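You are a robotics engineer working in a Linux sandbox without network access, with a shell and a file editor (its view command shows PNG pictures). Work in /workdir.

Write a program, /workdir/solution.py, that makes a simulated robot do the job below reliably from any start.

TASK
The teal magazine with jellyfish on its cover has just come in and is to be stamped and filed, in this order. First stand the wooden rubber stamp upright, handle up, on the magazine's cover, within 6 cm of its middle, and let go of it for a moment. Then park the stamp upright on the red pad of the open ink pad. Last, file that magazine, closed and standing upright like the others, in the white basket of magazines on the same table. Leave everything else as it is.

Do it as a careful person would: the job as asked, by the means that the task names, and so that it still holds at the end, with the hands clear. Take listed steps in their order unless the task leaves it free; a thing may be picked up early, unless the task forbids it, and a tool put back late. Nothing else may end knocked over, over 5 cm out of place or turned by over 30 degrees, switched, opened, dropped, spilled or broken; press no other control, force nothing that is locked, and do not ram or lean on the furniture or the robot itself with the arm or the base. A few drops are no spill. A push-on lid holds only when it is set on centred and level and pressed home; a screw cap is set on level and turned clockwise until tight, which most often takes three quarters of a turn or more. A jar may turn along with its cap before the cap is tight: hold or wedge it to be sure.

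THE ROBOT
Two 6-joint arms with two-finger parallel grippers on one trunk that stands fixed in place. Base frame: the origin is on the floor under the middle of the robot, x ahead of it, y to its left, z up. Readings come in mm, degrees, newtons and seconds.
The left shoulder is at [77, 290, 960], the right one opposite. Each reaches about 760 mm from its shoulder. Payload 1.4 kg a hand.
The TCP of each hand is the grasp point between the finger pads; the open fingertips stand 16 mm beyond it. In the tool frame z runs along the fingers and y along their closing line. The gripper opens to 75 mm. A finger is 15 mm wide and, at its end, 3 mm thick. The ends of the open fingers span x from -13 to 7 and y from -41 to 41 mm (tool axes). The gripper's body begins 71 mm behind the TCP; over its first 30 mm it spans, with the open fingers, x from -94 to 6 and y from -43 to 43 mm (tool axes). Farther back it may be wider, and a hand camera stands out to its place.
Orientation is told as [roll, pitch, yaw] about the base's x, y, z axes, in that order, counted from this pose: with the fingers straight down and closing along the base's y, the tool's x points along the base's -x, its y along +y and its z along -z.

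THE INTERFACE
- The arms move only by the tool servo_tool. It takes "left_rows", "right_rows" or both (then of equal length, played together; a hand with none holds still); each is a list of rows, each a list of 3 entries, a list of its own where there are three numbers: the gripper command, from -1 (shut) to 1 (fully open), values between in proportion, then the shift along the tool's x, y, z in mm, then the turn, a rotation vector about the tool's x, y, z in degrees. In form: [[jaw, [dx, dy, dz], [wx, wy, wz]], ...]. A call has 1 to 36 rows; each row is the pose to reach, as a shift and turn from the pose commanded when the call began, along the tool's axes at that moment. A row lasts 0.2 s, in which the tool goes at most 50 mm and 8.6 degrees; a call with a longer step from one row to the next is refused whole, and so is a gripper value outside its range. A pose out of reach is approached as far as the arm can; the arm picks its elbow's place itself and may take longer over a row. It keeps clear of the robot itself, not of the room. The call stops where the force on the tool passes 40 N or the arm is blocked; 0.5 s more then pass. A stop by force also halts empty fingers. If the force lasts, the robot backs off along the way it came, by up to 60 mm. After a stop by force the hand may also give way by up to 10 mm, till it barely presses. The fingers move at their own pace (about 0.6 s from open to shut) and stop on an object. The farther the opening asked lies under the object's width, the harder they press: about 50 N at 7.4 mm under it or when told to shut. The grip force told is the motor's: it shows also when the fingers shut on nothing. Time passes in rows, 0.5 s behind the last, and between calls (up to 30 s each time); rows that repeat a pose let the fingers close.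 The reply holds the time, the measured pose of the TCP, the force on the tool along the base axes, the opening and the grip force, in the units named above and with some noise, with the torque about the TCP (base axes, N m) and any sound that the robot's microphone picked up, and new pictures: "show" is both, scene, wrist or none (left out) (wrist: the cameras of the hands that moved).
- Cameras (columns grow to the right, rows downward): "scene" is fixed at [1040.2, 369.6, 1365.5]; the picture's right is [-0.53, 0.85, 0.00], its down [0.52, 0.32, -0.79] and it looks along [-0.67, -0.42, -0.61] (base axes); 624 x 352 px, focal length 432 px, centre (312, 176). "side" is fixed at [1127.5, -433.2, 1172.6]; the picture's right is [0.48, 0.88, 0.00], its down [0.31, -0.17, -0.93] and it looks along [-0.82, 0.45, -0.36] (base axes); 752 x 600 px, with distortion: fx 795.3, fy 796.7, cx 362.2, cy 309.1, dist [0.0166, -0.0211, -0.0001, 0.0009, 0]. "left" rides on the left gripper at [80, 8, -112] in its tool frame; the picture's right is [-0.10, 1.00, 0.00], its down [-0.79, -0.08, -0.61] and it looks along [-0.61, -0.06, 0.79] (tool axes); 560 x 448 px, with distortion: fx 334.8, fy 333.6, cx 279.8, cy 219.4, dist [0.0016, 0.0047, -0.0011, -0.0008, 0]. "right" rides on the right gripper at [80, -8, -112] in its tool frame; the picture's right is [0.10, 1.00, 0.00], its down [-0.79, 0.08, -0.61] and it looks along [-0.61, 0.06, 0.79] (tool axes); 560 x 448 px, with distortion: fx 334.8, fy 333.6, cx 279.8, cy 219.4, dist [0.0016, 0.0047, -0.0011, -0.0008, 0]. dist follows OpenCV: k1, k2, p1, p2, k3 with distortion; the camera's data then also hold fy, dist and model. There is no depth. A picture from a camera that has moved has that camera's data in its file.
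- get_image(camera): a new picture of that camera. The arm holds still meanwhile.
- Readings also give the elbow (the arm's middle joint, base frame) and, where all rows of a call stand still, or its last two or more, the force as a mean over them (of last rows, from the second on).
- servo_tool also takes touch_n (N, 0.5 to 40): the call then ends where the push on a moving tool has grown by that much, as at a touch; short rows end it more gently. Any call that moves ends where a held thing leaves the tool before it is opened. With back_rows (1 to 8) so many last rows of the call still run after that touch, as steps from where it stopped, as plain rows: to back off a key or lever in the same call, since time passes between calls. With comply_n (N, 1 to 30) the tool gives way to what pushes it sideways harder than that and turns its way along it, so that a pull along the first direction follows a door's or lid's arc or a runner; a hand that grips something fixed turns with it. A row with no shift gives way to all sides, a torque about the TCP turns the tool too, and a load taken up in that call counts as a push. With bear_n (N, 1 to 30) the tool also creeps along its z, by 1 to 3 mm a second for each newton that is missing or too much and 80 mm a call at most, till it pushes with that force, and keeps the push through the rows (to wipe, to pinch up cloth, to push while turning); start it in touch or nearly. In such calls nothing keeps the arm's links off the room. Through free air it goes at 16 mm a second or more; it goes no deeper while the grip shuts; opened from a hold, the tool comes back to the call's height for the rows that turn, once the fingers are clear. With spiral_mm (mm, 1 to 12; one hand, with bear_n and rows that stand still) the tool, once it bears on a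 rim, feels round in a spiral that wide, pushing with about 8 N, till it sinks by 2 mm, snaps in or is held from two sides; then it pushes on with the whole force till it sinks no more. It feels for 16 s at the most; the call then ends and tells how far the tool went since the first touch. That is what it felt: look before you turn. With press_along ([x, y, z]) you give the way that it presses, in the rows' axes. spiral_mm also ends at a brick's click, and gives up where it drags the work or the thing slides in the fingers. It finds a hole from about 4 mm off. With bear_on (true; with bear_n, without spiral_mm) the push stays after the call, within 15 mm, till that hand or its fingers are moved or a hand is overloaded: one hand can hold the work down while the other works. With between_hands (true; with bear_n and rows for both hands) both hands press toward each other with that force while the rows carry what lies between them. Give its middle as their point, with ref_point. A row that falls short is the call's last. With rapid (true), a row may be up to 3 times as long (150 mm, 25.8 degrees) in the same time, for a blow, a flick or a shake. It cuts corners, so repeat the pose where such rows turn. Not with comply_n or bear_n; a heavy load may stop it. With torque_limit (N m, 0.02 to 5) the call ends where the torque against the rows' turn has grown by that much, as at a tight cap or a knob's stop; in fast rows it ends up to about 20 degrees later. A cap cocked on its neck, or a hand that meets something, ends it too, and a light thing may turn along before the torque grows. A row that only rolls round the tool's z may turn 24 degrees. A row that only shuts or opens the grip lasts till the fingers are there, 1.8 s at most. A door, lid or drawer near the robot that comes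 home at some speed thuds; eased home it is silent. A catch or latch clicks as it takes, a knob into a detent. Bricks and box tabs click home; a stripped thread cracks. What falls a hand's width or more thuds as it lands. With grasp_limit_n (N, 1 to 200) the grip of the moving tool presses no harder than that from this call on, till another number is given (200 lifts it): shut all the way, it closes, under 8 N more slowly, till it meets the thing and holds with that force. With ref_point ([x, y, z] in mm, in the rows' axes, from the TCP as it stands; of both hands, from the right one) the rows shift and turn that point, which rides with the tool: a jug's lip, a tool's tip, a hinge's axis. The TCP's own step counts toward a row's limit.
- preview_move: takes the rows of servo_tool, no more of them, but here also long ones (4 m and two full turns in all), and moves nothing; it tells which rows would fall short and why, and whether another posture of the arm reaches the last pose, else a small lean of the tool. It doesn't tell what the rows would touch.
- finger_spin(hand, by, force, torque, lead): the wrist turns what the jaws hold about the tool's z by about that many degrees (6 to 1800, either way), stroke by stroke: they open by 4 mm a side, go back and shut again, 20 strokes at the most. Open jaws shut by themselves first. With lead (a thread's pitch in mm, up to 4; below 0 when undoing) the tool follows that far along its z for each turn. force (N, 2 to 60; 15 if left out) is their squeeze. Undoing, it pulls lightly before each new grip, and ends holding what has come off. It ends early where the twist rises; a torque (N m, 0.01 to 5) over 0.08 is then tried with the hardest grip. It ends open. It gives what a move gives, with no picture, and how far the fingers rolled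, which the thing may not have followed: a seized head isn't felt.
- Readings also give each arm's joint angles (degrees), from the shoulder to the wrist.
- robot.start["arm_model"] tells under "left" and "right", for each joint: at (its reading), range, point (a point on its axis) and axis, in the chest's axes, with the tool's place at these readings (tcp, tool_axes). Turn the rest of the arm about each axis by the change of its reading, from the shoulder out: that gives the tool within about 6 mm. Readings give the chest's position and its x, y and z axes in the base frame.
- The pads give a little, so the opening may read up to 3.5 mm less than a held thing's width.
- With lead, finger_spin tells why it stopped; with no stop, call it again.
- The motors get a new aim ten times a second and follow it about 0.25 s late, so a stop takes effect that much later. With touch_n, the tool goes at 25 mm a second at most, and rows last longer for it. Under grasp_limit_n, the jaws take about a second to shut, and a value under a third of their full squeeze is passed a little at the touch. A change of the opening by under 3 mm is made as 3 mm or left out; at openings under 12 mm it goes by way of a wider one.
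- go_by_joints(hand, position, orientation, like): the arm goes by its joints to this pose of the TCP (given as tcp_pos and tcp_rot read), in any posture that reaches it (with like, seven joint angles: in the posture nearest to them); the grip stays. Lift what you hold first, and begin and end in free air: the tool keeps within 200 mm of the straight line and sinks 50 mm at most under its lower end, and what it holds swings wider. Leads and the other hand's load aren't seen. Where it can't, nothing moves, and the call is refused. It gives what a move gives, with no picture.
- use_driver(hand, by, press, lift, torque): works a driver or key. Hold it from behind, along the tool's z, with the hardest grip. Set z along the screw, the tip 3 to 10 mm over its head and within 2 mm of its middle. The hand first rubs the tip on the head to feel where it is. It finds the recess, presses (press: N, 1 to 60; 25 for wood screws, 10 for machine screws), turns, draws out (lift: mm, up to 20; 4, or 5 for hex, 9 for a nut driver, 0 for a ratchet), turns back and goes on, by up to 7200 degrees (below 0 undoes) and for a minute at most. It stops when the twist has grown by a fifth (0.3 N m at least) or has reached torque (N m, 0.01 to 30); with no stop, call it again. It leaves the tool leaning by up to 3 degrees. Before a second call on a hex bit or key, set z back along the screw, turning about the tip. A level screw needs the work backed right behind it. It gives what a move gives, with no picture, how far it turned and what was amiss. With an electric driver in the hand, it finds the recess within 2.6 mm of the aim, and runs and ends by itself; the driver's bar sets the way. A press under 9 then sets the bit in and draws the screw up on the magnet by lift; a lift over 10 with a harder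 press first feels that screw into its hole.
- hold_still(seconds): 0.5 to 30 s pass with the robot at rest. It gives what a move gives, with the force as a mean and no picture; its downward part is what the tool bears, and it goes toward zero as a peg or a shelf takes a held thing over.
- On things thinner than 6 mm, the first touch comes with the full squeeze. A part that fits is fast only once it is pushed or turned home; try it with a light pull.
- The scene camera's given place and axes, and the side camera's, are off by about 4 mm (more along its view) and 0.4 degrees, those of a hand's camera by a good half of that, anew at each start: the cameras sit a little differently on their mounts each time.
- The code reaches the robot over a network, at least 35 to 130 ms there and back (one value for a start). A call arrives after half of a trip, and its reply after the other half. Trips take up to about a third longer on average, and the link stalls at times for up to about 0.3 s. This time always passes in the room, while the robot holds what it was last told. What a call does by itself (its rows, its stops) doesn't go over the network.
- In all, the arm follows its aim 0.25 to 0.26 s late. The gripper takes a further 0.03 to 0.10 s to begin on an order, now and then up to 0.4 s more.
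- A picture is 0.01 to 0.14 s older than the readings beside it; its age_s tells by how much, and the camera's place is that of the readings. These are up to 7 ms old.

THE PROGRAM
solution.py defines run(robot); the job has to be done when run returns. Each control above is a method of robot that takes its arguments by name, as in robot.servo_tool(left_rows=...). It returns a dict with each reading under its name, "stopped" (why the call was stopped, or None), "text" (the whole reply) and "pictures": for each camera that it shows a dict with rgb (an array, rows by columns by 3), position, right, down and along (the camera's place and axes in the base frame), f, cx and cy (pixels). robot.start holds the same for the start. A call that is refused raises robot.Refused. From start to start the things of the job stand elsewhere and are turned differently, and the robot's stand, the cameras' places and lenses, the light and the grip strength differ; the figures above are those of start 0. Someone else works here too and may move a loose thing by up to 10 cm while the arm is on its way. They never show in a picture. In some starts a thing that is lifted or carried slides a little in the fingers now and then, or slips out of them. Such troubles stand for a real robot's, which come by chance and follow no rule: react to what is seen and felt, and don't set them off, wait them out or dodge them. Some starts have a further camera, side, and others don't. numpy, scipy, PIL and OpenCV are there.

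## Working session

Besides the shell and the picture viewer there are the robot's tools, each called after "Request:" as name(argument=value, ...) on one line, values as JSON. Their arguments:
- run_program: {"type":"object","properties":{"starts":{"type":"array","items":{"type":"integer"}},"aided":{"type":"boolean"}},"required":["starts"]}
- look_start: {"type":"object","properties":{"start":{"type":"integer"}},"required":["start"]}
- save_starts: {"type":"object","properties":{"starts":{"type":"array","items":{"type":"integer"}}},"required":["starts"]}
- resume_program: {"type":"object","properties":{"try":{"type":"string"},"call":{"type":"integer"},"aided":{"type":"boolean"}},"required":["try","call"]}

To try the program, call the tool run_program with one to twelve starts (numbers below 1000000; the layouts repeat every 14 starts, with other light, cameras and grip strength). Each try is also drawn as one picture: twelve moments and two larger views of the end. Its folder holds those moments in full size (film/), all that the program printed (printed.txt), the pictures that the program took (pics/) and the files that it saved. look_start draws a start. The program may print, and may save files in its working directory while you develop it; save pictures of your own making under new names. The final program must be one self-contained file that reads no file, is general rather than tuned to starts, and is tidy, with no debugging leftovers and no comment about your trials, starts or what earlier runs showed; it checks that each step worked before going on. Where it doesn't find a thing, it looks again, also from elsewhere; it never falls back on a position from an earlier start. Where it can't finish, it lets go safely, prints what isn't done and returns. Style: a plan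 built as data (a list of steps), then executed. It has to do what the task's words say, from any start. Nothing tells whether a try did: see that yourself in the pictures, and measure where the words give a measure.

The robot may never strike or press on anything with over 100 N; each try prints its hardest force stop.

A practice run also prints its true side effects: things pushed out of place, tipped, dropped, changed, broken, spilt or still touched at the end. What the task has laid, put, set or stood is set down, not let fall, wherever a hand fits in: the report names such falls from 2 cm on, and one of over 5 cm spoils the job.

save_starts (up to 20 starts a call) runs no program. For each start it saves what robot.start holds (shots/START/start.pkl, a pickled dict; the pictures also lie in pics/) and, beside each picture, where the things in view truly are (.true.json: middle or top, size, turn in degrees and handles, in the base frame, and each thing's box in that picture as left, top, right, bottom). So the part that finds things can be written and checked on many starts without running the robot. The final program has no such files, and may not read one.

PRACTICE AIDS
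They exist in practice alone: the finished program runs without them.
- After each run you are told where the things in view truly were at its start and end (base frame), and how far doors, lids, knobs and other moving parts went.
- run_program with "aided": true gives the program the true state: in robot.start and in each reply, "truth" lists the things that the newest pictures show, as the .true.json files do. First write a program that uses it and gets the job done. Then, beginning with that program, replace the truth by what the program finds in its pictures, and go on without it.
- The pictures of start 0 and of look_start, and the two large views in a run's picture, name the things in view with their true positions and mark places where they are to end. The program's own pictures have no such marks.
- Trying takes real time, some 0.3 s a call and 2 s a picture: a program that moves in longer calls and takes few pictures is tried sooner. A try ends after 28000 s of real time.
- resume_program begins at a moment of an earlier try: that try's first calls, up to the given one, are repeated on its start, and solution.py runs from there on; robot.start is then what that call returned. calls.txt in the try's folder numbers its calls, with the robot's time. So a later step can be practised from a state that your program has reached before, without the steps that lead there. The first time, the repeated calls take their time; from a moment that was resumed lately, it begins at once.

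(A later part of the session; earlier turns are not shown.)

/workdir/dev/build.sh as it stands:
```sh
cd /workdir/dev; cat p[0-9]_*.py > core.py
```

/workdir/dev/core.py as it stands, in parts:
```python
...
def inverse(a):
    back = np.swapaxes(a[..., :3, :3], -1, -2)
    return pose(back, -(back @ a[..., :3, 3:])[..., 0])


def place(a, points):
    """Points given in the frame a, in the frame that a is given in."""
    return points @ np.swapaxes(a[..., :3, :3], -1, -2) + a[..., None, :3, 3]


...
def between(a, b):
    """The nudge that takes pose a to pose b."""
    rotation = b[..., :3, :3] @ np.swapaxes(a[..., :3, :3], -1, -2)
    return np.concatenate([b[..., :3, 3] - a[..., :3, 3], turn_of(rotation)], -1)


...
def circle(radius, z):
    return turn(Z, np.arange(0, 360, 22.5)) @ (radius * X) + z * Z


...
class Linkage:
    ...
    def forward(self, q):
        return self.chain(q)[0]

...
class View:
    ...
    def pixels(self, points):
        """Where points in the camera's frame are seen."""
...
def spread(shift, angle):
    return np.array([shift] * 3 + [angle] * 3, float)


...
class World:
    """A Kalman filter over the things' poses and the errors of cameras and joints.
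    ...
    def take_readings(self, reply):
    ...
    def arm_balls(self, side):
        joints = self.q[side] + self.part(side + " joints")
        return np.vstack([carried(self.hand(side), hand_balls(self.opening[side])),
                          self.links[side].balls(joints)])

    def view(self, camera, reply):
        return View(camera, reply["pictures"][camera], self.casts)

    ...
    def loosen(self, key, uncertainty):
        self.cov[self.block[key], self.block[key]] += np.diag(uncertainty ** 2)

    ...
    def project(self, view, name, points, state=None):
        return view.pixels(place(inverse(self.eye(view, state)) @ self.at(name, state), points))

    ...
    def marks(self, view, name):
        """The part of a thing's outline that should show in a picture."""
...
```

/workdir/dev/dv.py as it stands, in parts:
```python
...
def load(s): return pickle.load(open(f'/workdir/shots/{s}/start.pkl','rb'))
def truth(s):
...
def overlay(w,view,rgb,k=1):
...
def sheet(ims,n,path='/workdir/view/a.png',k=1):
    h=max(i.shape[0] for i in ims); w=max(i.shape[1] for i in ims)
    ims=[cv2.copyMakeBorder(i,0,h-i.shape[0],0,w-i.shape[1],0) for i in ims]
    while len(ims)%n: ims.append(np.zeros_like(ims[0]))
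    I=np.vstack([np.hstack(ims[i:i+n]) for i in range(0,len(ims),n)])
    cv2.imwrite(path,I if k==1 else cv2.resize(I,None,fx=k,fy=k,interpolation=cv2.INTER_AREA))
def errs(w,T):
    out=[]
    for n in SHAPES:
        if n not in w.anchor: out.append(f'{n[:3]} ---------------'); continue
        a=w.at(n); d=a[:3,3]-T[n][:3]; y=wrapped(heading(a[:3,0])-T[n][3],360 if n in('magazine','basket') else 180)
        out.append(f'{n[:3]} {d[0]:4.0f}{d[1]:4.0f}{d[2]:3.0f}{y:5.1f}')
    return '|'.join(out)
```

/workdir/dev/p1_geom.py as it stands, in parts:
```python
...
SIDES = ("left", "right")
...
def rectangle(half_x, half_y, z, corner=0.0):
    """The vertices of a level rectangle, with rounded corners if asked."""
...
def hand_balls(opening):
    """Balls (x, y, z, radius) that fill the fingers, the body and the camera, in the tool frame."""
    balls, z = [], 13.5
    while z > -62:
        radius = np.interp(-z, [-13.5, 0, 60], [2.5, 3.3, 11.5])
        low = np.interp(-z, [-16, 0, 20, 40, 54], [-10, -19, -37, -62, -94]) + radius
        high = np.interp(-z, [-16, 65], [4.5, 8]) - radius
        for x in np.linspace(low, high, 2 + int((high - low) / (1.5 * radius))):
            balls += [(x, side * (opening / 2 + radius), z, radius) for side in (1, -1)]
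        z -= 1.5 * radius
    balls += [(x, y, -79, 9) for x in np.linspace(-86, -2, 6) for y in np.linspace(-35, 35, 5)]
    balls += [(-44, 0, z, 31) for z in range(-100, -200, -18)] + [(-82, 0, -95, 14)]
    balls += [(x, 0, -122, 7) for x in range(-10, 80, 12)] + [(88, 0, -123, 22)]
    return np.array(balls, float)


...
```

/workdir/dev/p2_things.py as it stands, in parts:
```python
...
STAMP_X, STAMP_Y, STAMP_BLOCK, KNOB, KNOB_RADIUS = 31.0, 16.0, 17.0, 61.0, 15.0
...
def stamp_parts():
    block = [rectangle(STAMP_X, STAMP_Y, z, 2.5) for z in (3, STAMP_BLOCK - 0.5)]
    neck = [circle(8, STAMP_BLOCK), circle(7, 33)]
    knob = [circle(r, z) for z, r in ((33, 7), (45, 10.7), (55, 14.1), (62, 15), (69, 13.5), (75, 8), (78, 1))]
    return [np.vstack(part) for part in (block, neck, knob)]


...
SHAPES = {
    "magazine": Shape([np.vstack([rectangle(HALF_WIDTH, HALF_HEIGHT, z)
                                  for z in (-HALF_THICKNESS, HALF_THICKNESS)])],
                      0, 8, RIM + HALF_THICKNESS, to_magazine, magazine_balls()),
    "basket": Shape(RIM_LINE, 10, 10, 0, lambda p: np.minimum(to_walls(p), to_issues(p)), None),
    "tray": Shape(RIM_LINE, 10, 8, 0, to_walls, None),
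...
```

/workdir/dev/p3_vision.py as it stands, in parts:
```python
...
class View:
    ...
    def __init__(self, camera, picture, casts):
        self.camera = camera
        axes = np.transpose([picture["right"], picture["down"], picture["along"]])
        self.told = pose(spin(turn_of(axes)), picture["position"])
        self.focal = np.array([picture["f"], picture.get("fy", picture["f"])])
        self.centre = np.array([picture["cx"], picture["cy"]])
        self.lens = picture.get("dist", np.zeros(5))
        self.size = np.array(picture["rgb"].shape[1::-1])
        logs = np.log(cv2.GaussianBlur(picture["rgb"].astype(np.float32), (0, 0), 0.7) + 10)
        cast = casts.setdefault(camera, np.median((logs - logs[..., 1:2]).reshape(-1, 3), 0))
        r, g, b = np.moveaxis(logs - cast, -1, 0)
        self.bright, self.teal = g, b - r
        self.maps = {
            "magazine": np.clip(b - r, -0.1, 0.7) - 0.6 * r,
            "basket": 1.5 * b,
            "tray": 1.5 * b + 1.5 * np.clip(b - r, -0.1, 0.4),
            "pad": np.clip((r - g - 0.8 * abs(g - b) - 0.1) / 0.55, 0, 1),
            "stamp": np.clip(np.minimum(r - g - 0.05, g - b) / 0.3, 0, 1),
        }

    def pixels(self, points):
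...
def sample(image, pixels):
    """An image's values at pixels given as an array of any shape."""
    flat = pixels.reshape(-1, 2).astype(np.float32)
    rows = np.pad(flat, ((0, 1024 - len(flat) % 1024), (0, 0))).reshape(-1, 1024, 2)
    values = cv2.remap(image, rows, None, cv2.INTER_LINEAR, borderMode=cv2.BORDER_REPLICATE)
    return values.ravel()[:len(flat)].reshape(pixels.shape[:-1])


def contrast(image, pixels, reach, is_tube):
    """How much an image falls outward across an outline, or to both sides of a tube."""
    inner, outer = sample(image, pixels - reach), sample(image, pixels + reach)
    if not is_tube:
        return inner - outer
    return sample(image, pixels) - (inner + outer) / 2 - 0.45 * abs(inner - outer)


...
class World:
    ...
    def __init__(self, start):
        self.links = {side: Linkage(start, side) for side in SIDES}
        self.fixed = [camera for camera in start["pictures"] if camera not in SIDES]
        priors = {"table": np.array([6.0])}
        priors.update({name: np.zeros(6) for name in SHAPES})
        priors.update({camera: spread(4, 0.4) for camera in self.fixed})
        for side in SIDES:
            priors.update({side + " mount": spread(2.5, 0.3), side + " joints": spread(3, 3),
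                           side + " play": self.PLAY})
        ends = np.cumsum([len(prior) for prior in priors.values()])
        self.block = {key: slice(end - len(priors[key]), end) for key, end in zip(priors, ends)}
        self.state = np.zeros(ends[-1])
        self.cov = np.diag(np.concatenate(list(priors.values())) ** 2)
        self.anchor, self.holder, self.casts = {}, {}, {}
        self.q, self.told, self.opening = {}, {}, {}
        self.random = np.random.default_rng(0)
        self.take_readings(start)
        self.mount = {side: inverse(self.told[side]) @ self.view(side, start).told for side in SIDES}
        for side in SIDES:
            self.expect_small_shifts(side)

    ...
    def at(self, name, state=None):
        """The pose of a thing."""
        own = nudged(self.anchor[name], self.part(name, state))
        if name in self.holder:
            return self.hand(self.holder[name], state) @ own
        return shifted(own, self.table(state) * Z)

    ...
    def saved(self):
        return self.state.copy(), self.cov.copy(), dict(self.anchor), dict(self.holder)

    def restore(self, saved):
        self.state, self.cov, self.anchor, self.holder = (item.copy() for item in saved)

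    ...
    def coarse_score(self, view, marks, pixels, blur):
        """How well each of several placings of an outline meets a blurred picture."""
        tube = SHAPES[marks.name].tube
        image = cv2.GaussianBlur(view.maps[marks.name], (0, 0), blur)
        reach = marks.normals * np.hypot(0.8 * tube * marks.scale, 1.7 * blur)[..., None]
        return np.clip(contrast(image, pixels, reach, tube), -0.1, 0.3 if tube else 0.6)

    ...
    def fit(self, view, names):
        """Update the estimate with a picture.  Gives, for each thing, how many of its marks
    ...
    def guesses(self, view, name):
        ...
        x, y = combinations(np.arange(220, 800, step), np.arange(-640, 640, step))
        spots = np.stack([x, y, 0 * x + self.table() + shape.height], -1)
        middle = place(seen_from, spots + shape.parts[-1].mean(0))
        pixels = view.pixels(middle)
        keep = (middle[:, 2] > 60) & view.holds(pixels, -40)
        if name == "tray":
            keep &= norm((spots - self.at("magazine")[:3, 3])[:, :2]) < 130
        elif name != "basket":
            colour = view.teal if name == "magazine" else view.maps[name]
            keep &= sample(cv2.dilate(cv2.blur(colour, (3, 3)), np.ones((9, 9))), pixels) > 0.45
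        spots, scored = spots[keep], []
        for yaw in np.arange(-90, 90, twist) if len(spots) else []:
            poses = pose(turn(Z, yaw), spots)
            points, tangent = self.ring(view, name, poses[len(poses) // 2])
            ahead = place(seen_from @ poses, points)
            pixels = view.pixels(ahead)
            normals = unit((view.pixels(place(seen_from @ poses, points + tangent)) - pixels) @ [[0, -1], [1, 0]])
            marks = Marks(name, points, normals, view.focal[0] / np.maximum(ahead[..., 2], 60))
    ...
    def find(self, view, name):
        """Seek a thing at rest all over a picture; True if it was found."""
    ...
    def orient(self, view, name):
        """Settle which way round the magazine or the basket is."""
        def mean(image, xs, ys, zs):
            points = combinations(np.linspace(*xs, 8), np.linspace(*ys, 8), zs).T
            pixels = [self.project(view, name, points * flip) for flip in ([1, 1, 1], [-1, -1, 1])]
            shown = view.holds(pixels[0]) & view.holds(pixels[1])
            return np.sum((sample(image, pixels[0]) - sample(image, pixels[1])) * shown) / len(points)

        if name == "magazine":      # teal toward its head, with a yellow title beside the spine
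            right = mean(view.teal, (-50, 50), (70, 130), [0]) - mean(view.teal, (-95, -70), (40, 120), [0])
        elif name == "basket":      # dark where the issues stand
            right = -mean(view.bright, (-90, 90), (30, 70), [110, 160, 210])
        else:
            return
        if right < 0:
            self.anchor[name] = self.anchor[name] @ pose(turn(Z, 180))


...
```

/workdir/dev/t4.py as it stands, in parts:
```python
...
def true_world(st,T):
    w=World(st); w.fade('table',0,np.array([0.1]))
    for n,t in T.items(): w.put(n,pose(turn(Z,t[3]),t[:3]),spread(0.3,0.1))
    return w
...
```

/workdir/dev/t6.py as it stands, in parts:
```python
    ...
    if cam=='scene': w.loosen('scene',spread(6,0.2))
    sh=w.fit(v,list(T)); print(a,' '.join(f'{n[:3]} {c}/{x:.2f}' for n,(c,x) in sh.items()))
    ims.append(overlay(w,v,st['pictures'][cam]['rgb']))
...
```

View /workdir/view/a.png

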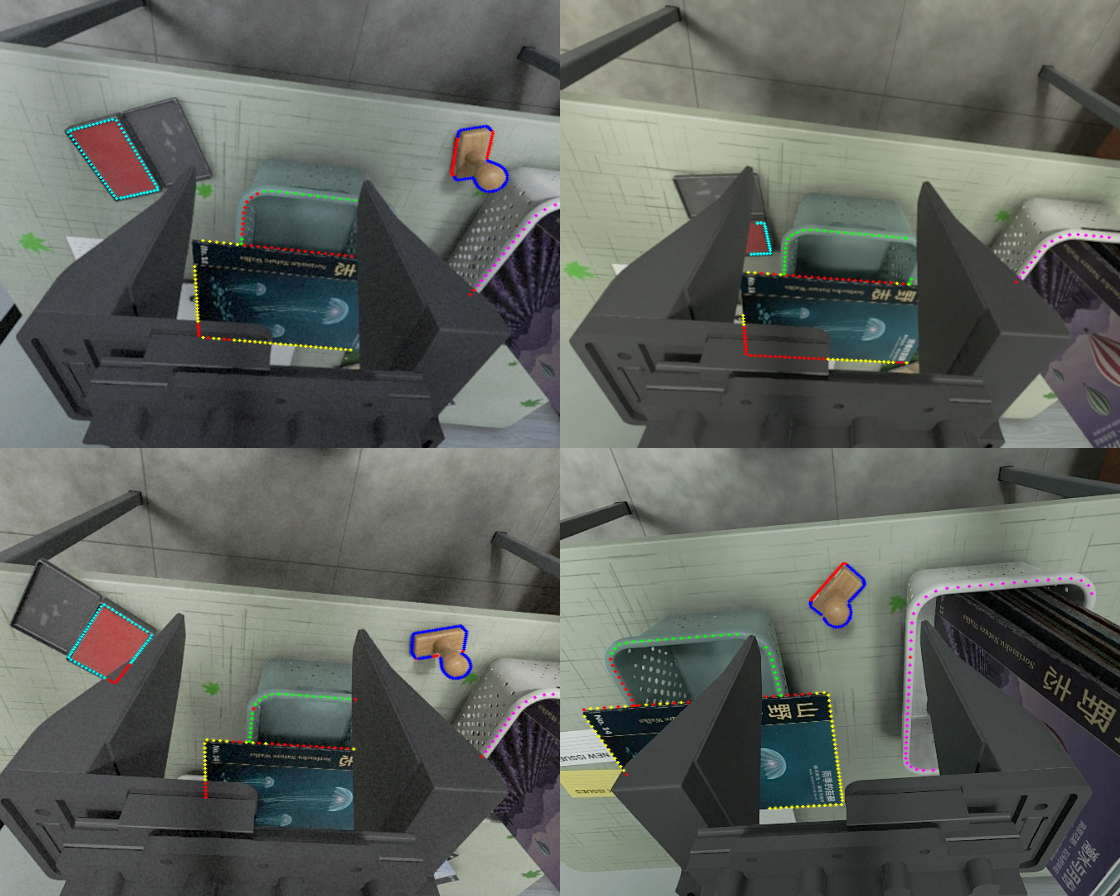

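```bash
cd /workdir/dev; export OPENBLAS_NUM_THREADS=1
cat > t7.py <<'E'
from t4 import *
ims=[]
for a in sys.argv[1:]:
    s,cam=a.split(':'); s=int(s)
    st=load(s); T=truth(s); w=true_world(st,T); v=w.view(cam,st)
    sh=w.fit(v,list(T)); w.loosen('stamp',spread(2,1)); sh=w.fit(v,['stamp']); print(a,sh)
    m=w.marks(v,'stamp'); P=w.project(v,'stamp',m.points); c=(P.min(0)+P.max(0))/2; k=4
    M=np.array([[k,0,160-k*c[0]],[0,k,160-k*c[1]]])
    I=cv2.warpAffine(np.ascontiguousarray(st['pictures'][cam]['rgb'][:,:,::-1]),M,(320,320),flags=cv2.INTER_CUBIC); I=(255*(I/255.)**0.7).astype(np.uint8)
    for p in P: cv2.circle(I,tuple(np.round((M@[*p,1])*16).astype(int).tolist()),14,(255,0,0),-1,cv2.LINE_AA,4)
    ims.append(I)
sheet(ims,3)
E
python3 t7.py 0:right 13:left 9:right 2:side 4:side 11:side
```

```text
0:right {'stamp': (96, np.float64(0.5416666666666666))}
13:left {'stamp': (76, np.float64(0.8026315789473685))}
9:right {'stamp': (104, np.float64(0.6634615384615384))}
2:side {'stamp': (105, np.float64(0.638095238095238))}
4:side {'stamp': (104, np.float64(0.5480769230769231))}
11:side {'stamp': (20, np.float64(1.0))}
```

View /workdir/view/a.png

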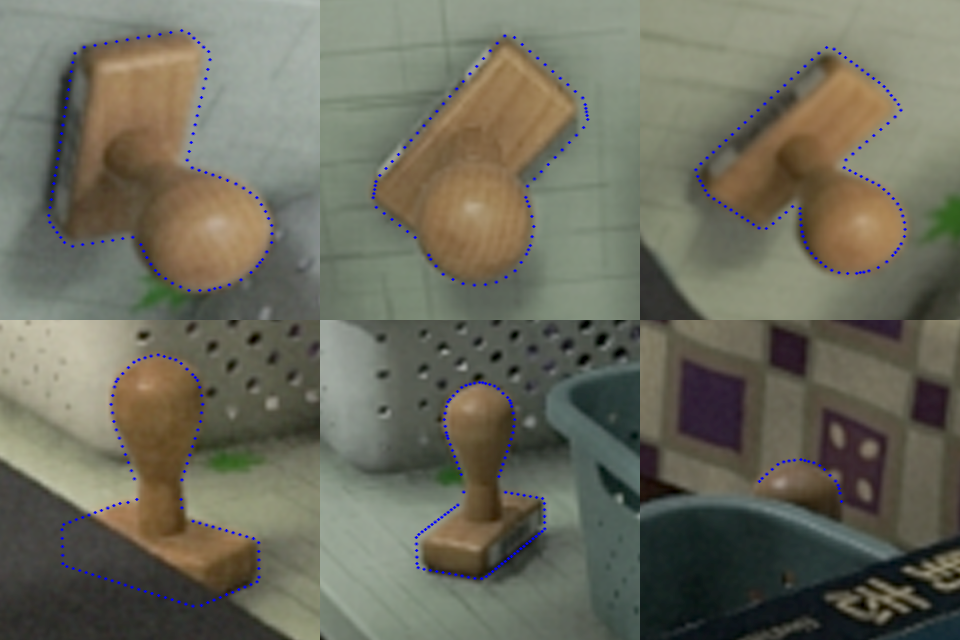

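```bash
cd /workdir/dev; export OPENBLAS_NUM_THREADS=1
cat > t8.py <<'E'
from t4 import *
ims=[]
def box(I,w,v,lo,hi):
    C=np.array(list(itertools.product(*zip(lo,hi))),float)
    for a in C:
        for b in C:
            if (a!=b).sum()==1:
                P=v.pixels(place(inverse(w.eye(v)),np.linspace(a,b,60)))
                for p in P: cv2.circle(I,tuple(np.round(p*16).astype(int).tolist()),12,(0,255,255),-1,cv2.LINE_AA,4)
for s,cam in ((0,'scene'),(3,'scene'),(0,'side'),(2,'side')):
    st=load(s); T=truth(s); w=true_world(st,T); v=w.view(cam,st); w.fit(v,list(T))
    I=np.ascontiguousarray((255*(st['pictures'][cam]['rgb'][:,:,::-1]/255.)**0.6).astype(np.uint8))
    box(I,w,v,(-20,-420,860),(120,420,919))
    for sd in SIDES:
        B=w.arm_balls(sd)[-19:]; A=place(inverse(w.eye(v)),B[:,:3])
        for p,r in zip(v.pixels(A),B[:,3]*v.focal[0]/A[:,2]): cv2.circle(I,tuple(np.round(p).astype(int).tolist()),int(r),(0,0,255),1)
    ims.append(I if cam=='scene' else cv2.resize(I,None,fx=.83,fy=.83))
    print(v.told[:3,3], w.links['left'].points[:2], w.links['left'].forward(w.q['left'])[:3,3]-w.told['left'][:3,3])
h=np.vstack([np.hstack(ims[:2]),np.hstack(ims[2:])]); cv2.imwrite('../view/a.png',h)
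st,log=pickle.load(open('/workdir/runs/004_start3/log.pkl','rb')); w=World(st); prev={}
for side,(p,R,qc),rep,im in log:
    w.take_readings(rep); L=w.links[side]
    print(side[0],np.sign(np.round(qc-prev.get(side,qc))).astype(int),w.q[side]-qc,between(L.forward(w.q[side]),w.told[side]).round(1)); prev[side]=qc
E
python3 t8.py
```

```text
[1040.2  369.6 1365.5] [[ 59.86 300.09 919.  ]
 [ 76.96 289.68 959.9 ]] [-0.21  0.1   0.29]
[1011.6   10.  1459.3] [[ 60.26 299.89 919.  ]
 [ 75.06 286.49 959.9 ]] [-0.06 -0.46 -0.23]
[1127.5 -433.2 1172.6] [[ 59.86 300.09 919.  ]
 [ 76.96 289.68 959.9 ]] [-0.21  0.1   0.29]
[-119.3 -800.1 1089.1] [[ 60.06 300.09 919.  ]
 [ 76.86 289.18 959.9 ]] [ 0.28  0.25 -0.06]
r [0 0 0 0 0 0] [-0.13  0.4   0.4   0.5  -0.3   0.1 ] [-0.1  0.6 -0.  -0.  -0.  -0. ]
r [-1  0  0  0  0  0] [ 0.   0.4 -0.2  0.   0.2  0.1] [-0.3  0.  -0.1 -0.   0.1 -0.1]
l [0 0 0 0 0 0] [-0.06  0.6   0.3   0.5  -0.1   0.5 ] [ 0.2  0.4 -0.  -0.   0.   0. ]
l [-1  0  0  0  0  0] [-0.2  0.4  0.1  0.1  0.1  0.3] [-0.3  0.3  0.4 -0.  -0.   0.1]
r [ 1  1 -1  1  1  1] [-0.11 -0.54  0.3  -0.61 -0.45 -0.13] [-0.4  0.2 -0.2 -0.   0.   0. ]
r [ 1  1  1 -1 -1 -1] [-0.22 -0.41 -0.72  0.57  0.14  0.41] [ 0.1  0.1  0.2  0.   0.  -0. ]
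r [ 1  1  0 -1  1  1] [-0.12 -0.53  0.11 -0.14 -0.16 -0.02] [-0.5  0.3 -0.1  0.   0.1  0.1]
r [-1 -1  1 -1 -1  1] [ 0.36  0.94 -0.46  0.25  0.53 -0.19] [-0.2  0.2  0.3  0.   0.   0. ]
r [ 1  1 -1  1  1 -1] [-0.23 -0.76  0.73 -0.41 -0.43  0.25] [-0.   0.   0.6 -0.  -0.   0.1]
r [-1 -1  1  1  1  1] [ 0.19  1.   -0.58 -0.05 -0.5  -0.09] [ 0.   0.5  0.5  0.  -0.1  0.1]
r [-1 -1 -1  1 -1 -1] [ 0.12  0.76  0.25 -0.24  0.24  0.17] [-0.5  0.1 -0.  -0.   0.   0.1]
r [ 1 -1  1 -1  1  1] [-0.2   0.45 -0.1   0.14 -0.62 -0.16] [-0.  -0.3  0.1 -0.1  0.  -0.1]
r [-1  1 -1 -1 -1 -1] [ 0.1  -0.62  0.39  0.8   0.17  0.06] [-0.2  0.3 -0.1 -0.   0.   0. ]
r [ 1  1 -1  1 -1 -1] [-0.13 -0.33  0.32 -0.29  0.3   0.27] [-0.   0.   0.4 -0.  -0.   0. ]
r [-1 -1 -1 -1  1  1] [ 0.38  0.85  0.45  0.12 -0.26  0.01] [-0.3  0.   0.3  0.  -0.  -0. ]
r [-1 -1 -1  1  1  1] [ 0.29  0.36  0.51 -0.21 -0.35 -0.33] [-0.1  0.2 -0.   0.   0.  -0.1]
r [-1 -1  1 -1 -1 -1] [ 0.   0.5 -0.2  0.2  0.2  0.2] [-0.2  0.1  0.5 -0.  -0.1  0. ]
l [ 1  1 -1  1  1  1] [-0.31 -0.74  0.8  -0.6  -0.55 -0.63] [ 0.2  0.3  0.1 -0.  -0.1  0. ]
l [ 1  1  1 -1 -1 -1] [-0.41 -0.42 -0.61  0.57  0.25  0.41] [-0.4  0.4 -0.3  0.   0.1 -0.1]
l [ 1  1  0 -1  1  1] [-0.22 -0.74  0.12  0.16 -0.35 -0.52] [ 0.   0.2 -0.   0.   0.   0.1]
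l [ 1 -1  1 -1  1 -1] [-0.22  0.74 -0.46  0.39 -0.32  0.26] [ 0.1  0.2 -0.1  0.  -0.   0.1]
l [-1 -1  1 -1 -1  1] [ 0.26  0.93 -0.44  0.15  0.23 -0.49] [-0.3  0.5  0.1  0.  -0.   0.1]
l [ 1 -1  1  1  1 -1] [-0.1   0.7  -0.47 -0.25 -0.29  0.51] [-0.1  0.4 -0.1  0.   0.   0. ]
l [-1 -1 -1  1 -1 -1] [ 0.32  0.75  0.25 -0.24  0.55  0.57] [-0.4  0.2 -0.2  0.1  0.1 -0.1]
l [ 1 -1  1 -1  1  1] [-0.29  0.35 -0.11  0.05 -0.41 -0.46] [-0.3 -0.1  0.5 -0.1  0.  -0. ]
l [-1  1 -1 -1 -1 -1] [ 0.1  -0.43  0.21  0.99  0.27  0.26] [-0.3  0.  -0.1  0.   0.1  0. ]
l [ 1  1 -1  1 -1 -1] [-0.13 -0.53  0.32 -0.09  0.3   0.36] [ 0.2  0.1 -0.3  0.  -0.   0. ]
l [-1 -1 -1 -1  1  1] [ 0.09  1.05 -0.05  0.43 -0.25 -0.39] [ 0.2  0.3  0.2 -0.  -0.  -0. ]
l [-1 -1 -1  1  1  1] [ 0.19  0.75  0.41 -0.31 -0.24 -0.14] [-0.2 -0.   0.4 -0.  -0.1 -0. ]
l [-1 -1  1 -1 -1 -1] [ 0.2  1.  -1.   0.9  0.4  0.5] [-0.2  0.7  0.1 -0.  -0.1  0. ]
```

View /workdir/view/a.png

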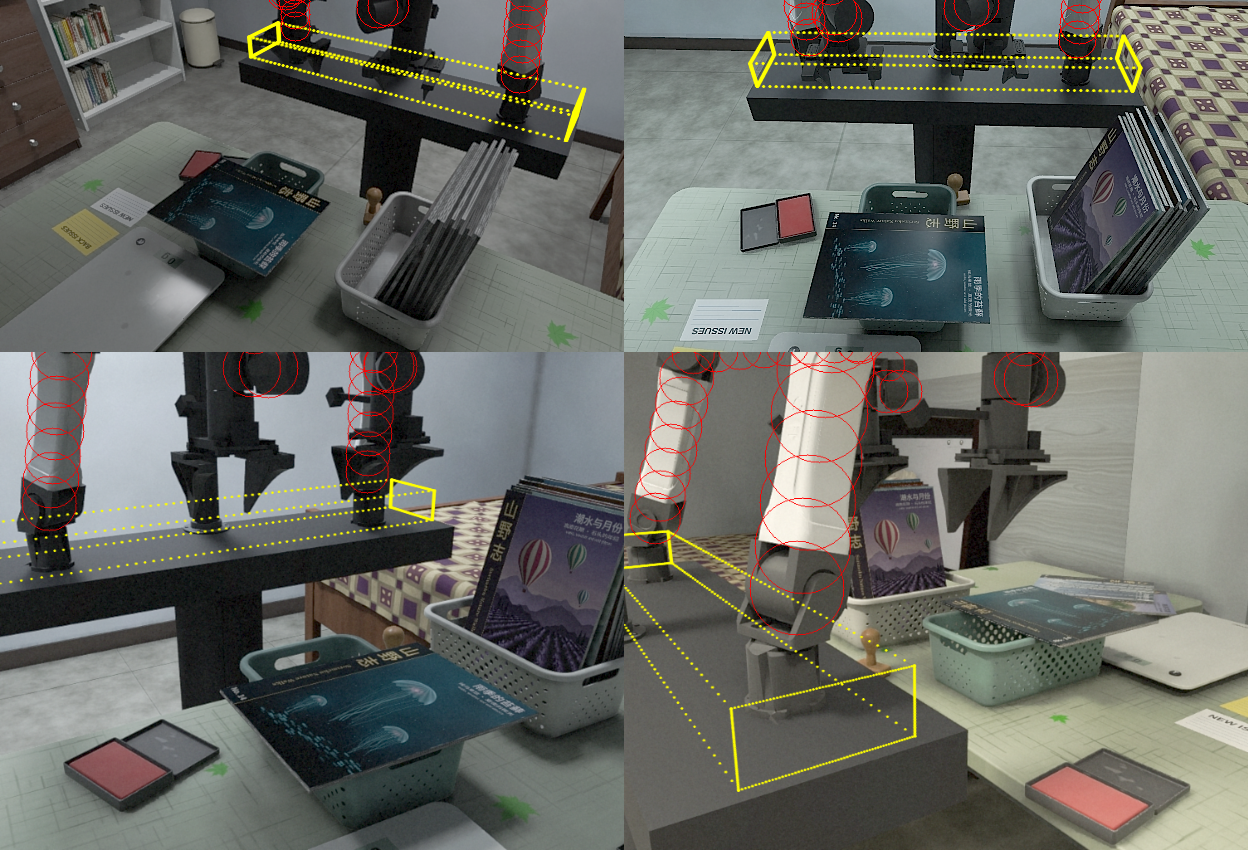

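```bash
cd /workdir/dev; export OPENBLAS_NUM_THREADS=1
python3 - <<'E'
s=open('p3_vision.py').read()
s=s.replace('''        self.maps = {
            "magazine": np.clip(b - r, -0.1, 0.7) - 0.6 * r,
            "basket": 1.5 * b,
            "tray": 1.5 * b + 1.5 * np.clip(b - r, -0.1, 0.4),
            "pad": np.clip((r - g - 0.8 * abs(g - b) - 0.1) / 0.55, 0, 1),
            "stamp": np.clip(np.minimum(r - g - 0.05, g - b) / 0.3, 0, 1),
        }
''','''        self.maps = {
            "magazine": [1.6 * np.clip(b - r, 0, 0.7), -0.7 * g],
            "basket": [1.5 * b + 2 * np.clip(b + r - 2 * g, -0.1, 0.06)],
            "tray": [1.5 * b + 1.5 * np.clip(b - r, 0, 0.2)],
            "pad": [np.clip((r - g - 0.8 * abs(g - b) - 0.1) / 0.55, 0, 1)],
            "stamp": [np.clip(np.minimum(r - g - 0.04, g - b) / 0.22, 0, 1)],
        }
''')
s=s.replace('''def contrast(image, pixels, reach, is_tube):
    """How much an image falls outward across an outline, or to both sides of a tube."""
    inner, outer = sample(image, pixels - reach), sample(image, pixels + reach)
    if not is_tube:
        return inner - outer
    return sample(image, pixels) - (inner + outer) / 2 - 0.45 * abs(inner - outer)
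''','''def contrast(maps, pixels, reach, is_tube):
    """How much the best of the maps falls outward across an outline, or to both sides of a tube."""
    falls = []
    for image in maps:
        inner, outer = sample(image, pixels - reach), sample(image, pixels + reach)
        falls.append(sample(image, pixels) - (inner + outer) / 2 - 0.45 * abs(inner - outer)
                     if is_tube else inner - outer)
    return np.max(falls, 0)
''')
s=s.replace('''        image = cv2.GaussianBlur(view.maps[marks.name], (0, 0), blur)
''','''        maps = [cv2.GaussianBlur(image, (0, 0), blur) for image in view.maps[marks.name]]
''').replace('np.clip(contrast(image, pixels, reach, tube)','np.clip(contrast(maps, pixels, reach, tube)')
s=s.replace('else view.maps[name]\n','else view.maps[name][0]\n')
s=s.replace('''        self.fixed = [camera for camera in start["pictures"] if camera not in SIDES]
        priors = {"table": np.array([6.0])}
        priors.update({name: np.zeros(6) for name in SHAPES})
        priors.update({camera: spread(4, 0.4) for camera in self.fixed})
''','''        priors = {"table": np.array([3.0]), "scene": spread(5, 0.4)}
        priors.update({name: np.zeros(6) for name in SHAPES})
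''')
s=s.replace('''        elif name == "basket":      # dark where the issues stand
            right = -mean(view.bright, (-90, 90), (30, 70), [110, 160, 210])
''','''        elif name == "basket":      # its issues lean away from the magazine
            right = place(inverse(self.at(name)), self.at("magazine")[None, :3, 3])[0, 1] < 0
            right -= 0.5
''')
open('p3_vision.py','w').write(s)
s=open('p1_geom.py').read()
s=s.replace('''    balls += [(x, y, -79, 9) for x in np.linspace(-86, -2, 6) for y in np.linspace(-35, 35, 5)]
''','''    balls += [(x, y, -76, 11) for x in np.linspace(-84, -3, 6) for y in np.linspace(-33, 33, 5)]
''')
open('p1_geom.py','w').write(s)
s=open('p2_things.py').read()
s=s.replace("block = [rectangle(STAMP_X, STAMP_Y, z, 2.5) for z in (3, STAMP_BLOCK - 0.5)]","block = [rectangle(STAMP_X - 0.5, STAMP_Y - 0.5, z, 2.5) for z in (4, STAMP_BLOCK - 0.5)]")
open('p2_things.py','w').write(s)
E
sed -i 's/(right = place.*/&/' p3_vision.py
sh build.sh
cat > t3.py <<'E'
from dv import *
ims=[]
for s in map(int,sys.argv[1:]):
    st=load(s); T=truth(s); t0=time.time(); w=World(st); v=w.view('scene',st)
    for n in SHAPES:
        if n in('tray','basket') and 'magazine' not in w.anchor: continue
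        w.find(v,n)
    sv=w.saved(); sh=w.fit(v,list(w.anchor)); w.restore(sv)
    print(f'{s:6d}',errs(w,T),' '.join(f'{c}/{x:.2f}' for c,x in sh.values()),f'{time.time()-t0:.0f}s',flush=True)
    ims.append(overlay(w,v,st['pictures']['scene']['rgb']))
sheet(ims[:6],2)
E
python3 t3.py $(seq 0 13) > /tmp/a.txt & python3 t3.py $(seq 14 27) 1000 1001 54321 777777 999999 31337 > /tmp/b.txt; wait; cat /tmp/a.txt /tmp/b.txt; df -h /workdir | tail -1
```

```text
     0 mag  -11  -7 -1 -0.2|bas   -8  -3 -1 -0.2|tra ---------------|pad  -15 -12 -1 -1.1|sta  -13  -2 -1 -0.6 121/0.87 50/0.90 42/0.88 61/0.69 4s
     1 mag   -5   0 -1  0.2|bas   -9   2 -1  0.2|tra  -40  46 -1-85.6|pad   -6  -5 -1 -0.0|sta   -8  -1 -1  7.0 121/0.79 51/0.84 59/0.56 65/1.00 67/0.72 4s
     2 mag   -2  -2 -2  0.1|bas   -2   2 -2 -0.0|tra   -6  -0 -2  0.1|pad   -1  -4 -2 -2.9|sta   -1  -1 -2 20.4 121/0.83 50/0.88 35/0.91 65/0.66 71/0.82 4s
     3 mag   -2  -1  1 -0.0|bas -211 301  1 -0.3|tra ---------------|pad   -2  -2  1  0.3|sta   -7  -1  1 -8.5 121/0.85 41/0.76 65/1.00 104/0.61 3s
     4 mag   -5 -12 -0  0.2|bas -117 214 -0 -0.1|tra    8 -35 -0 -0.5|pad   -5 -15 -0  1.6|sta   -7 -12 -0-10.7 121/0.96 49/0.59 33/0.45 65/0.95 76/0.80 4s
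     5 mag   11  15 -1 -0.2|bas   11  18 -1  0.3|tra ---------------|pad   10  10 -1  1.5|sta --------------- 121/1.00 49/0.88 65/0.92 4s
     6 mag ---------------|bas ---------------|tra ---------------|pad   -7  -2  1  0.6|sta --------------- 65/1.00 1s
     7 mag ---------------|bas ---------------|tra ---------------|pad    5  -1  1  0.1|sta    7  -4  1  7.2 65/1.00 81/0.64 1s
     8 mag  -13  11 -1 -0.2|bas  -11  17 -1 -0.2|tra   67  31 -1 89.9|pad  -12  10 -1  0.1|sta  -14  15 -1 -8.4 121/0.79 49/0.69 51/0.63 65/1.00 64/0.83 4s
     9 mag   -3   7 -1  0.3|bas   -7   9 -1  0.5|tra  -60  22 -1-89.2|pad   -2   4 -1 -1.4|sta --------------- 121/0.74 51/0.86 58/0.59 65/0.95 4s
    10 mag   -1   1 -2 -0.2|bas   -5   4 -1  0.1|tra   -6  61 -1  0.9|pad   -1  -0 -1 -0.3|sta   -2   1 -1 -2.8 121/0.69 50/0.86 57/0.47 62/1.00 34/1.00 4s
    11 mag    0  -3 -2  0.2|bas -144 289 -2  0.1|tra  -53 -15 -2 88.0|pad    0  -6 -2  2.0|sta   -3  -4 -2  5.2 121/0.85 47/0.64 57/0.51 65/0.78 60/0.75 4s
    12 mag  -14  13 -2 -0.2|bas  -16  18 -2 -0.2|tra    5  77 -2 -0.7|pad  -13  11 -2 -1.1|sta --------------- 121/0.84 50/0.86 55/0.55 65/1.00 4s
    13 mag   -6   5 -0 -0.4|bas -145 263 -0 -0.9|tra  -12 -53 -0 -0.8|pad   -8   4 -0 -2.0|sta   -5   8 -0  6.3 121/0.81 44/0.66 58/0.57 65/0.94 62/0.90 4s
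    14 mag   -8   1 -1  0.3|bas -165 322 -1 -0.3|tra   14 100 -1-88.8|pad   -6  -0 -0 -0.1|sta  -11   2 -1 -6.7 121/0.88 41/0.66 53/0.45 65/1.00 67/0.88 4s
    15 mag    7   6 -2  0.1|bas    6   9 -1  0.3|tra    1  14 -1  4.9|pad    8   6 -1 -0.2|sta    8   7 -1 12.2 121/0.87 53/0.85 37/0.70 65/1.00 52/0.94 4s
    16 mag   -1  -2  1 -0.2|bas  -59  52  1 93.5|tra   -8  -8  1 -4.9|pad   -2  -4  1 -0.9|sta   -3  -1  1  4.3 121/0.81 50/0.56 37/0.81 65/1.00 86/0.86 4s
    17 mag   -2  -1 -1 -0.0|bas   -6   3 -1  0.3|tra   20  15 -1-88.7|pad   -1  -0 -1  0.3|sta --------------- 121/0.74 50/0.86 33/0.70 65/1.00 4s
    18 mag   -5   6 -1  0.0|bas   -7  10 -1  0.1|tra ---------------|pad   -3   4 -1  1.2|sta   -6   8 -1-11.7 121/0.79 49/0.76 65/0.98 67/0.81 3s
    19 mag   -6  15 -0  0.2|bas  -11  19 -0 -0.1|tra  -13  19 -0  4.2|pad   -6  12 -0  2.3|sta --------------- 121/0.97 54/0.76 38/0.58 65/0.83 4s
    20 mag   -4  -0 -0  0.1|bas   -6   2 -0  0.0|tra  -14  -4 -0 -2.7|pad   -5  -2 -0 -0.2|sta  -11  -1 -0  8.3 121/0.82 50/0.86 38/0.92 65/1.00 37/0.89 4s
    21 mag  -12   4 -3  0.2|bas  -14   7 -3 -0.0|tra  -65  50 -3-89.8|pad  -10   3 -3 -0.1|sta  -12   4 -3 -1.7 121/0.83 50/0.70 63/0.62 65/0.88 26/0.92 4s
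    22 mag  -12   6 -4 -0.5|bas  -12   9 -3 -0.3|tra  -16 -44 -3  2.5|pad  -14   6 -3  0.2|sta  -14   8 -3-10.3 121/0.82 50/0.76 36/0.47 65/1.00 77/0.71 4s
    23 mag   -9  -3 -1  0.1|bas   -8   1 -1  0.1|tra  -61 -17 -1-88.8|pad   -4  -5 -1  0.8|sta  -10  -2 -1 -1.4 121/0.85 49/0.76 57/0.58 65/0.74 30/0.97 4s
    24 mag   -8  -3 -2  0.1|bas  -11  -1 -2  0.4|tra  -59  39 -2 90.0|pad   -6  -5 -2  0.7|sta --------------- 121/0.75 50/0.88 61/0.59 65/1.00 4s
    25 mag   -7   2  1  0.2|bas   -9   6  1 -0.4|tra  -14   4  1 55.9|pad   -7  -1  1  1.2|sta  -11   4  1 15.7 121/0.88 50/0.70 35/0.51 65/1.00 79/0.78 4s
    26 mag  -13   3 -2  0.2|bas  -14   7 -1 -0.2|tra  -22 -54 -2 -3.2|pad  -15  -1 -1 -1.3|sta --------------- 121/0.86 49/0.69 53/0.49 62/0.71 4s
    27 mag   -3   7 -2  0.2|bas   -6  11 -2  0.2|tra  -36 108 -2-88.4|pad   -4   5 -2 -0.4|sta --------------- 121/0.73 39/0.79 49/0.53 65/1.00 3s
  1000 mag   -0  17 -0  1.1|bas   -5  21 -0  0.4|tra ---------------|pad    3  15 -0 -0.1|sta --------------- 121/0.73 52/0.87 65/1.00 3s
  1001 mag   -4   4 -0  0.5|bas -212 296 -0  0.7|tra  -12   0 -0 -1.0|pad   -1   2 -0 -0.4|sta   -7   4 -0 11.7 121/0.82 50/0.56 37/0.70 65/0.89 46/0.89 4s
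 54321 mag  -10  -3 -0 -0.0|bas  -12  -0 -0  0.0|tra  -41  15 -0 88.0|pad  -12  -6 -0 -0.6|sta -127 473 -0 41.9 121/0.72 50/0.88 55/0.42 65/0.92 51/0.67 3s
777777 mag   -7   2 -0  0.1|bas -156 382 -0 -0.1|tra  -15 -57 -0  0.3|pad   -8  -0 -0 -1.2|sta   -6   2 -0 13.0 121/0.74 51/0.75 58/0.53 65/0.72 24/0.88 3s
999999 mag   -3  -6 -1  0.6|bas   -7  -3 -1  0.4|tra   15  93 -1-84.7|pad   -2  -8 -1  0.4|sta --------------- 121/0.84 42/0.81 42/0.38 65/1.00 3s
 31337 mag    0   8 -2 -0.3|bas   -2  11 -2 -0.4|tra   -2   6 -2 -0.3|pad   -2   4 -2  1.6|sta   -0  10 -2  9.2 121/1.00 54/0.80 37/0.73 65/0.86 35/1.00 3s
/dev/vda        252G  1.7G   80G   2% /
```

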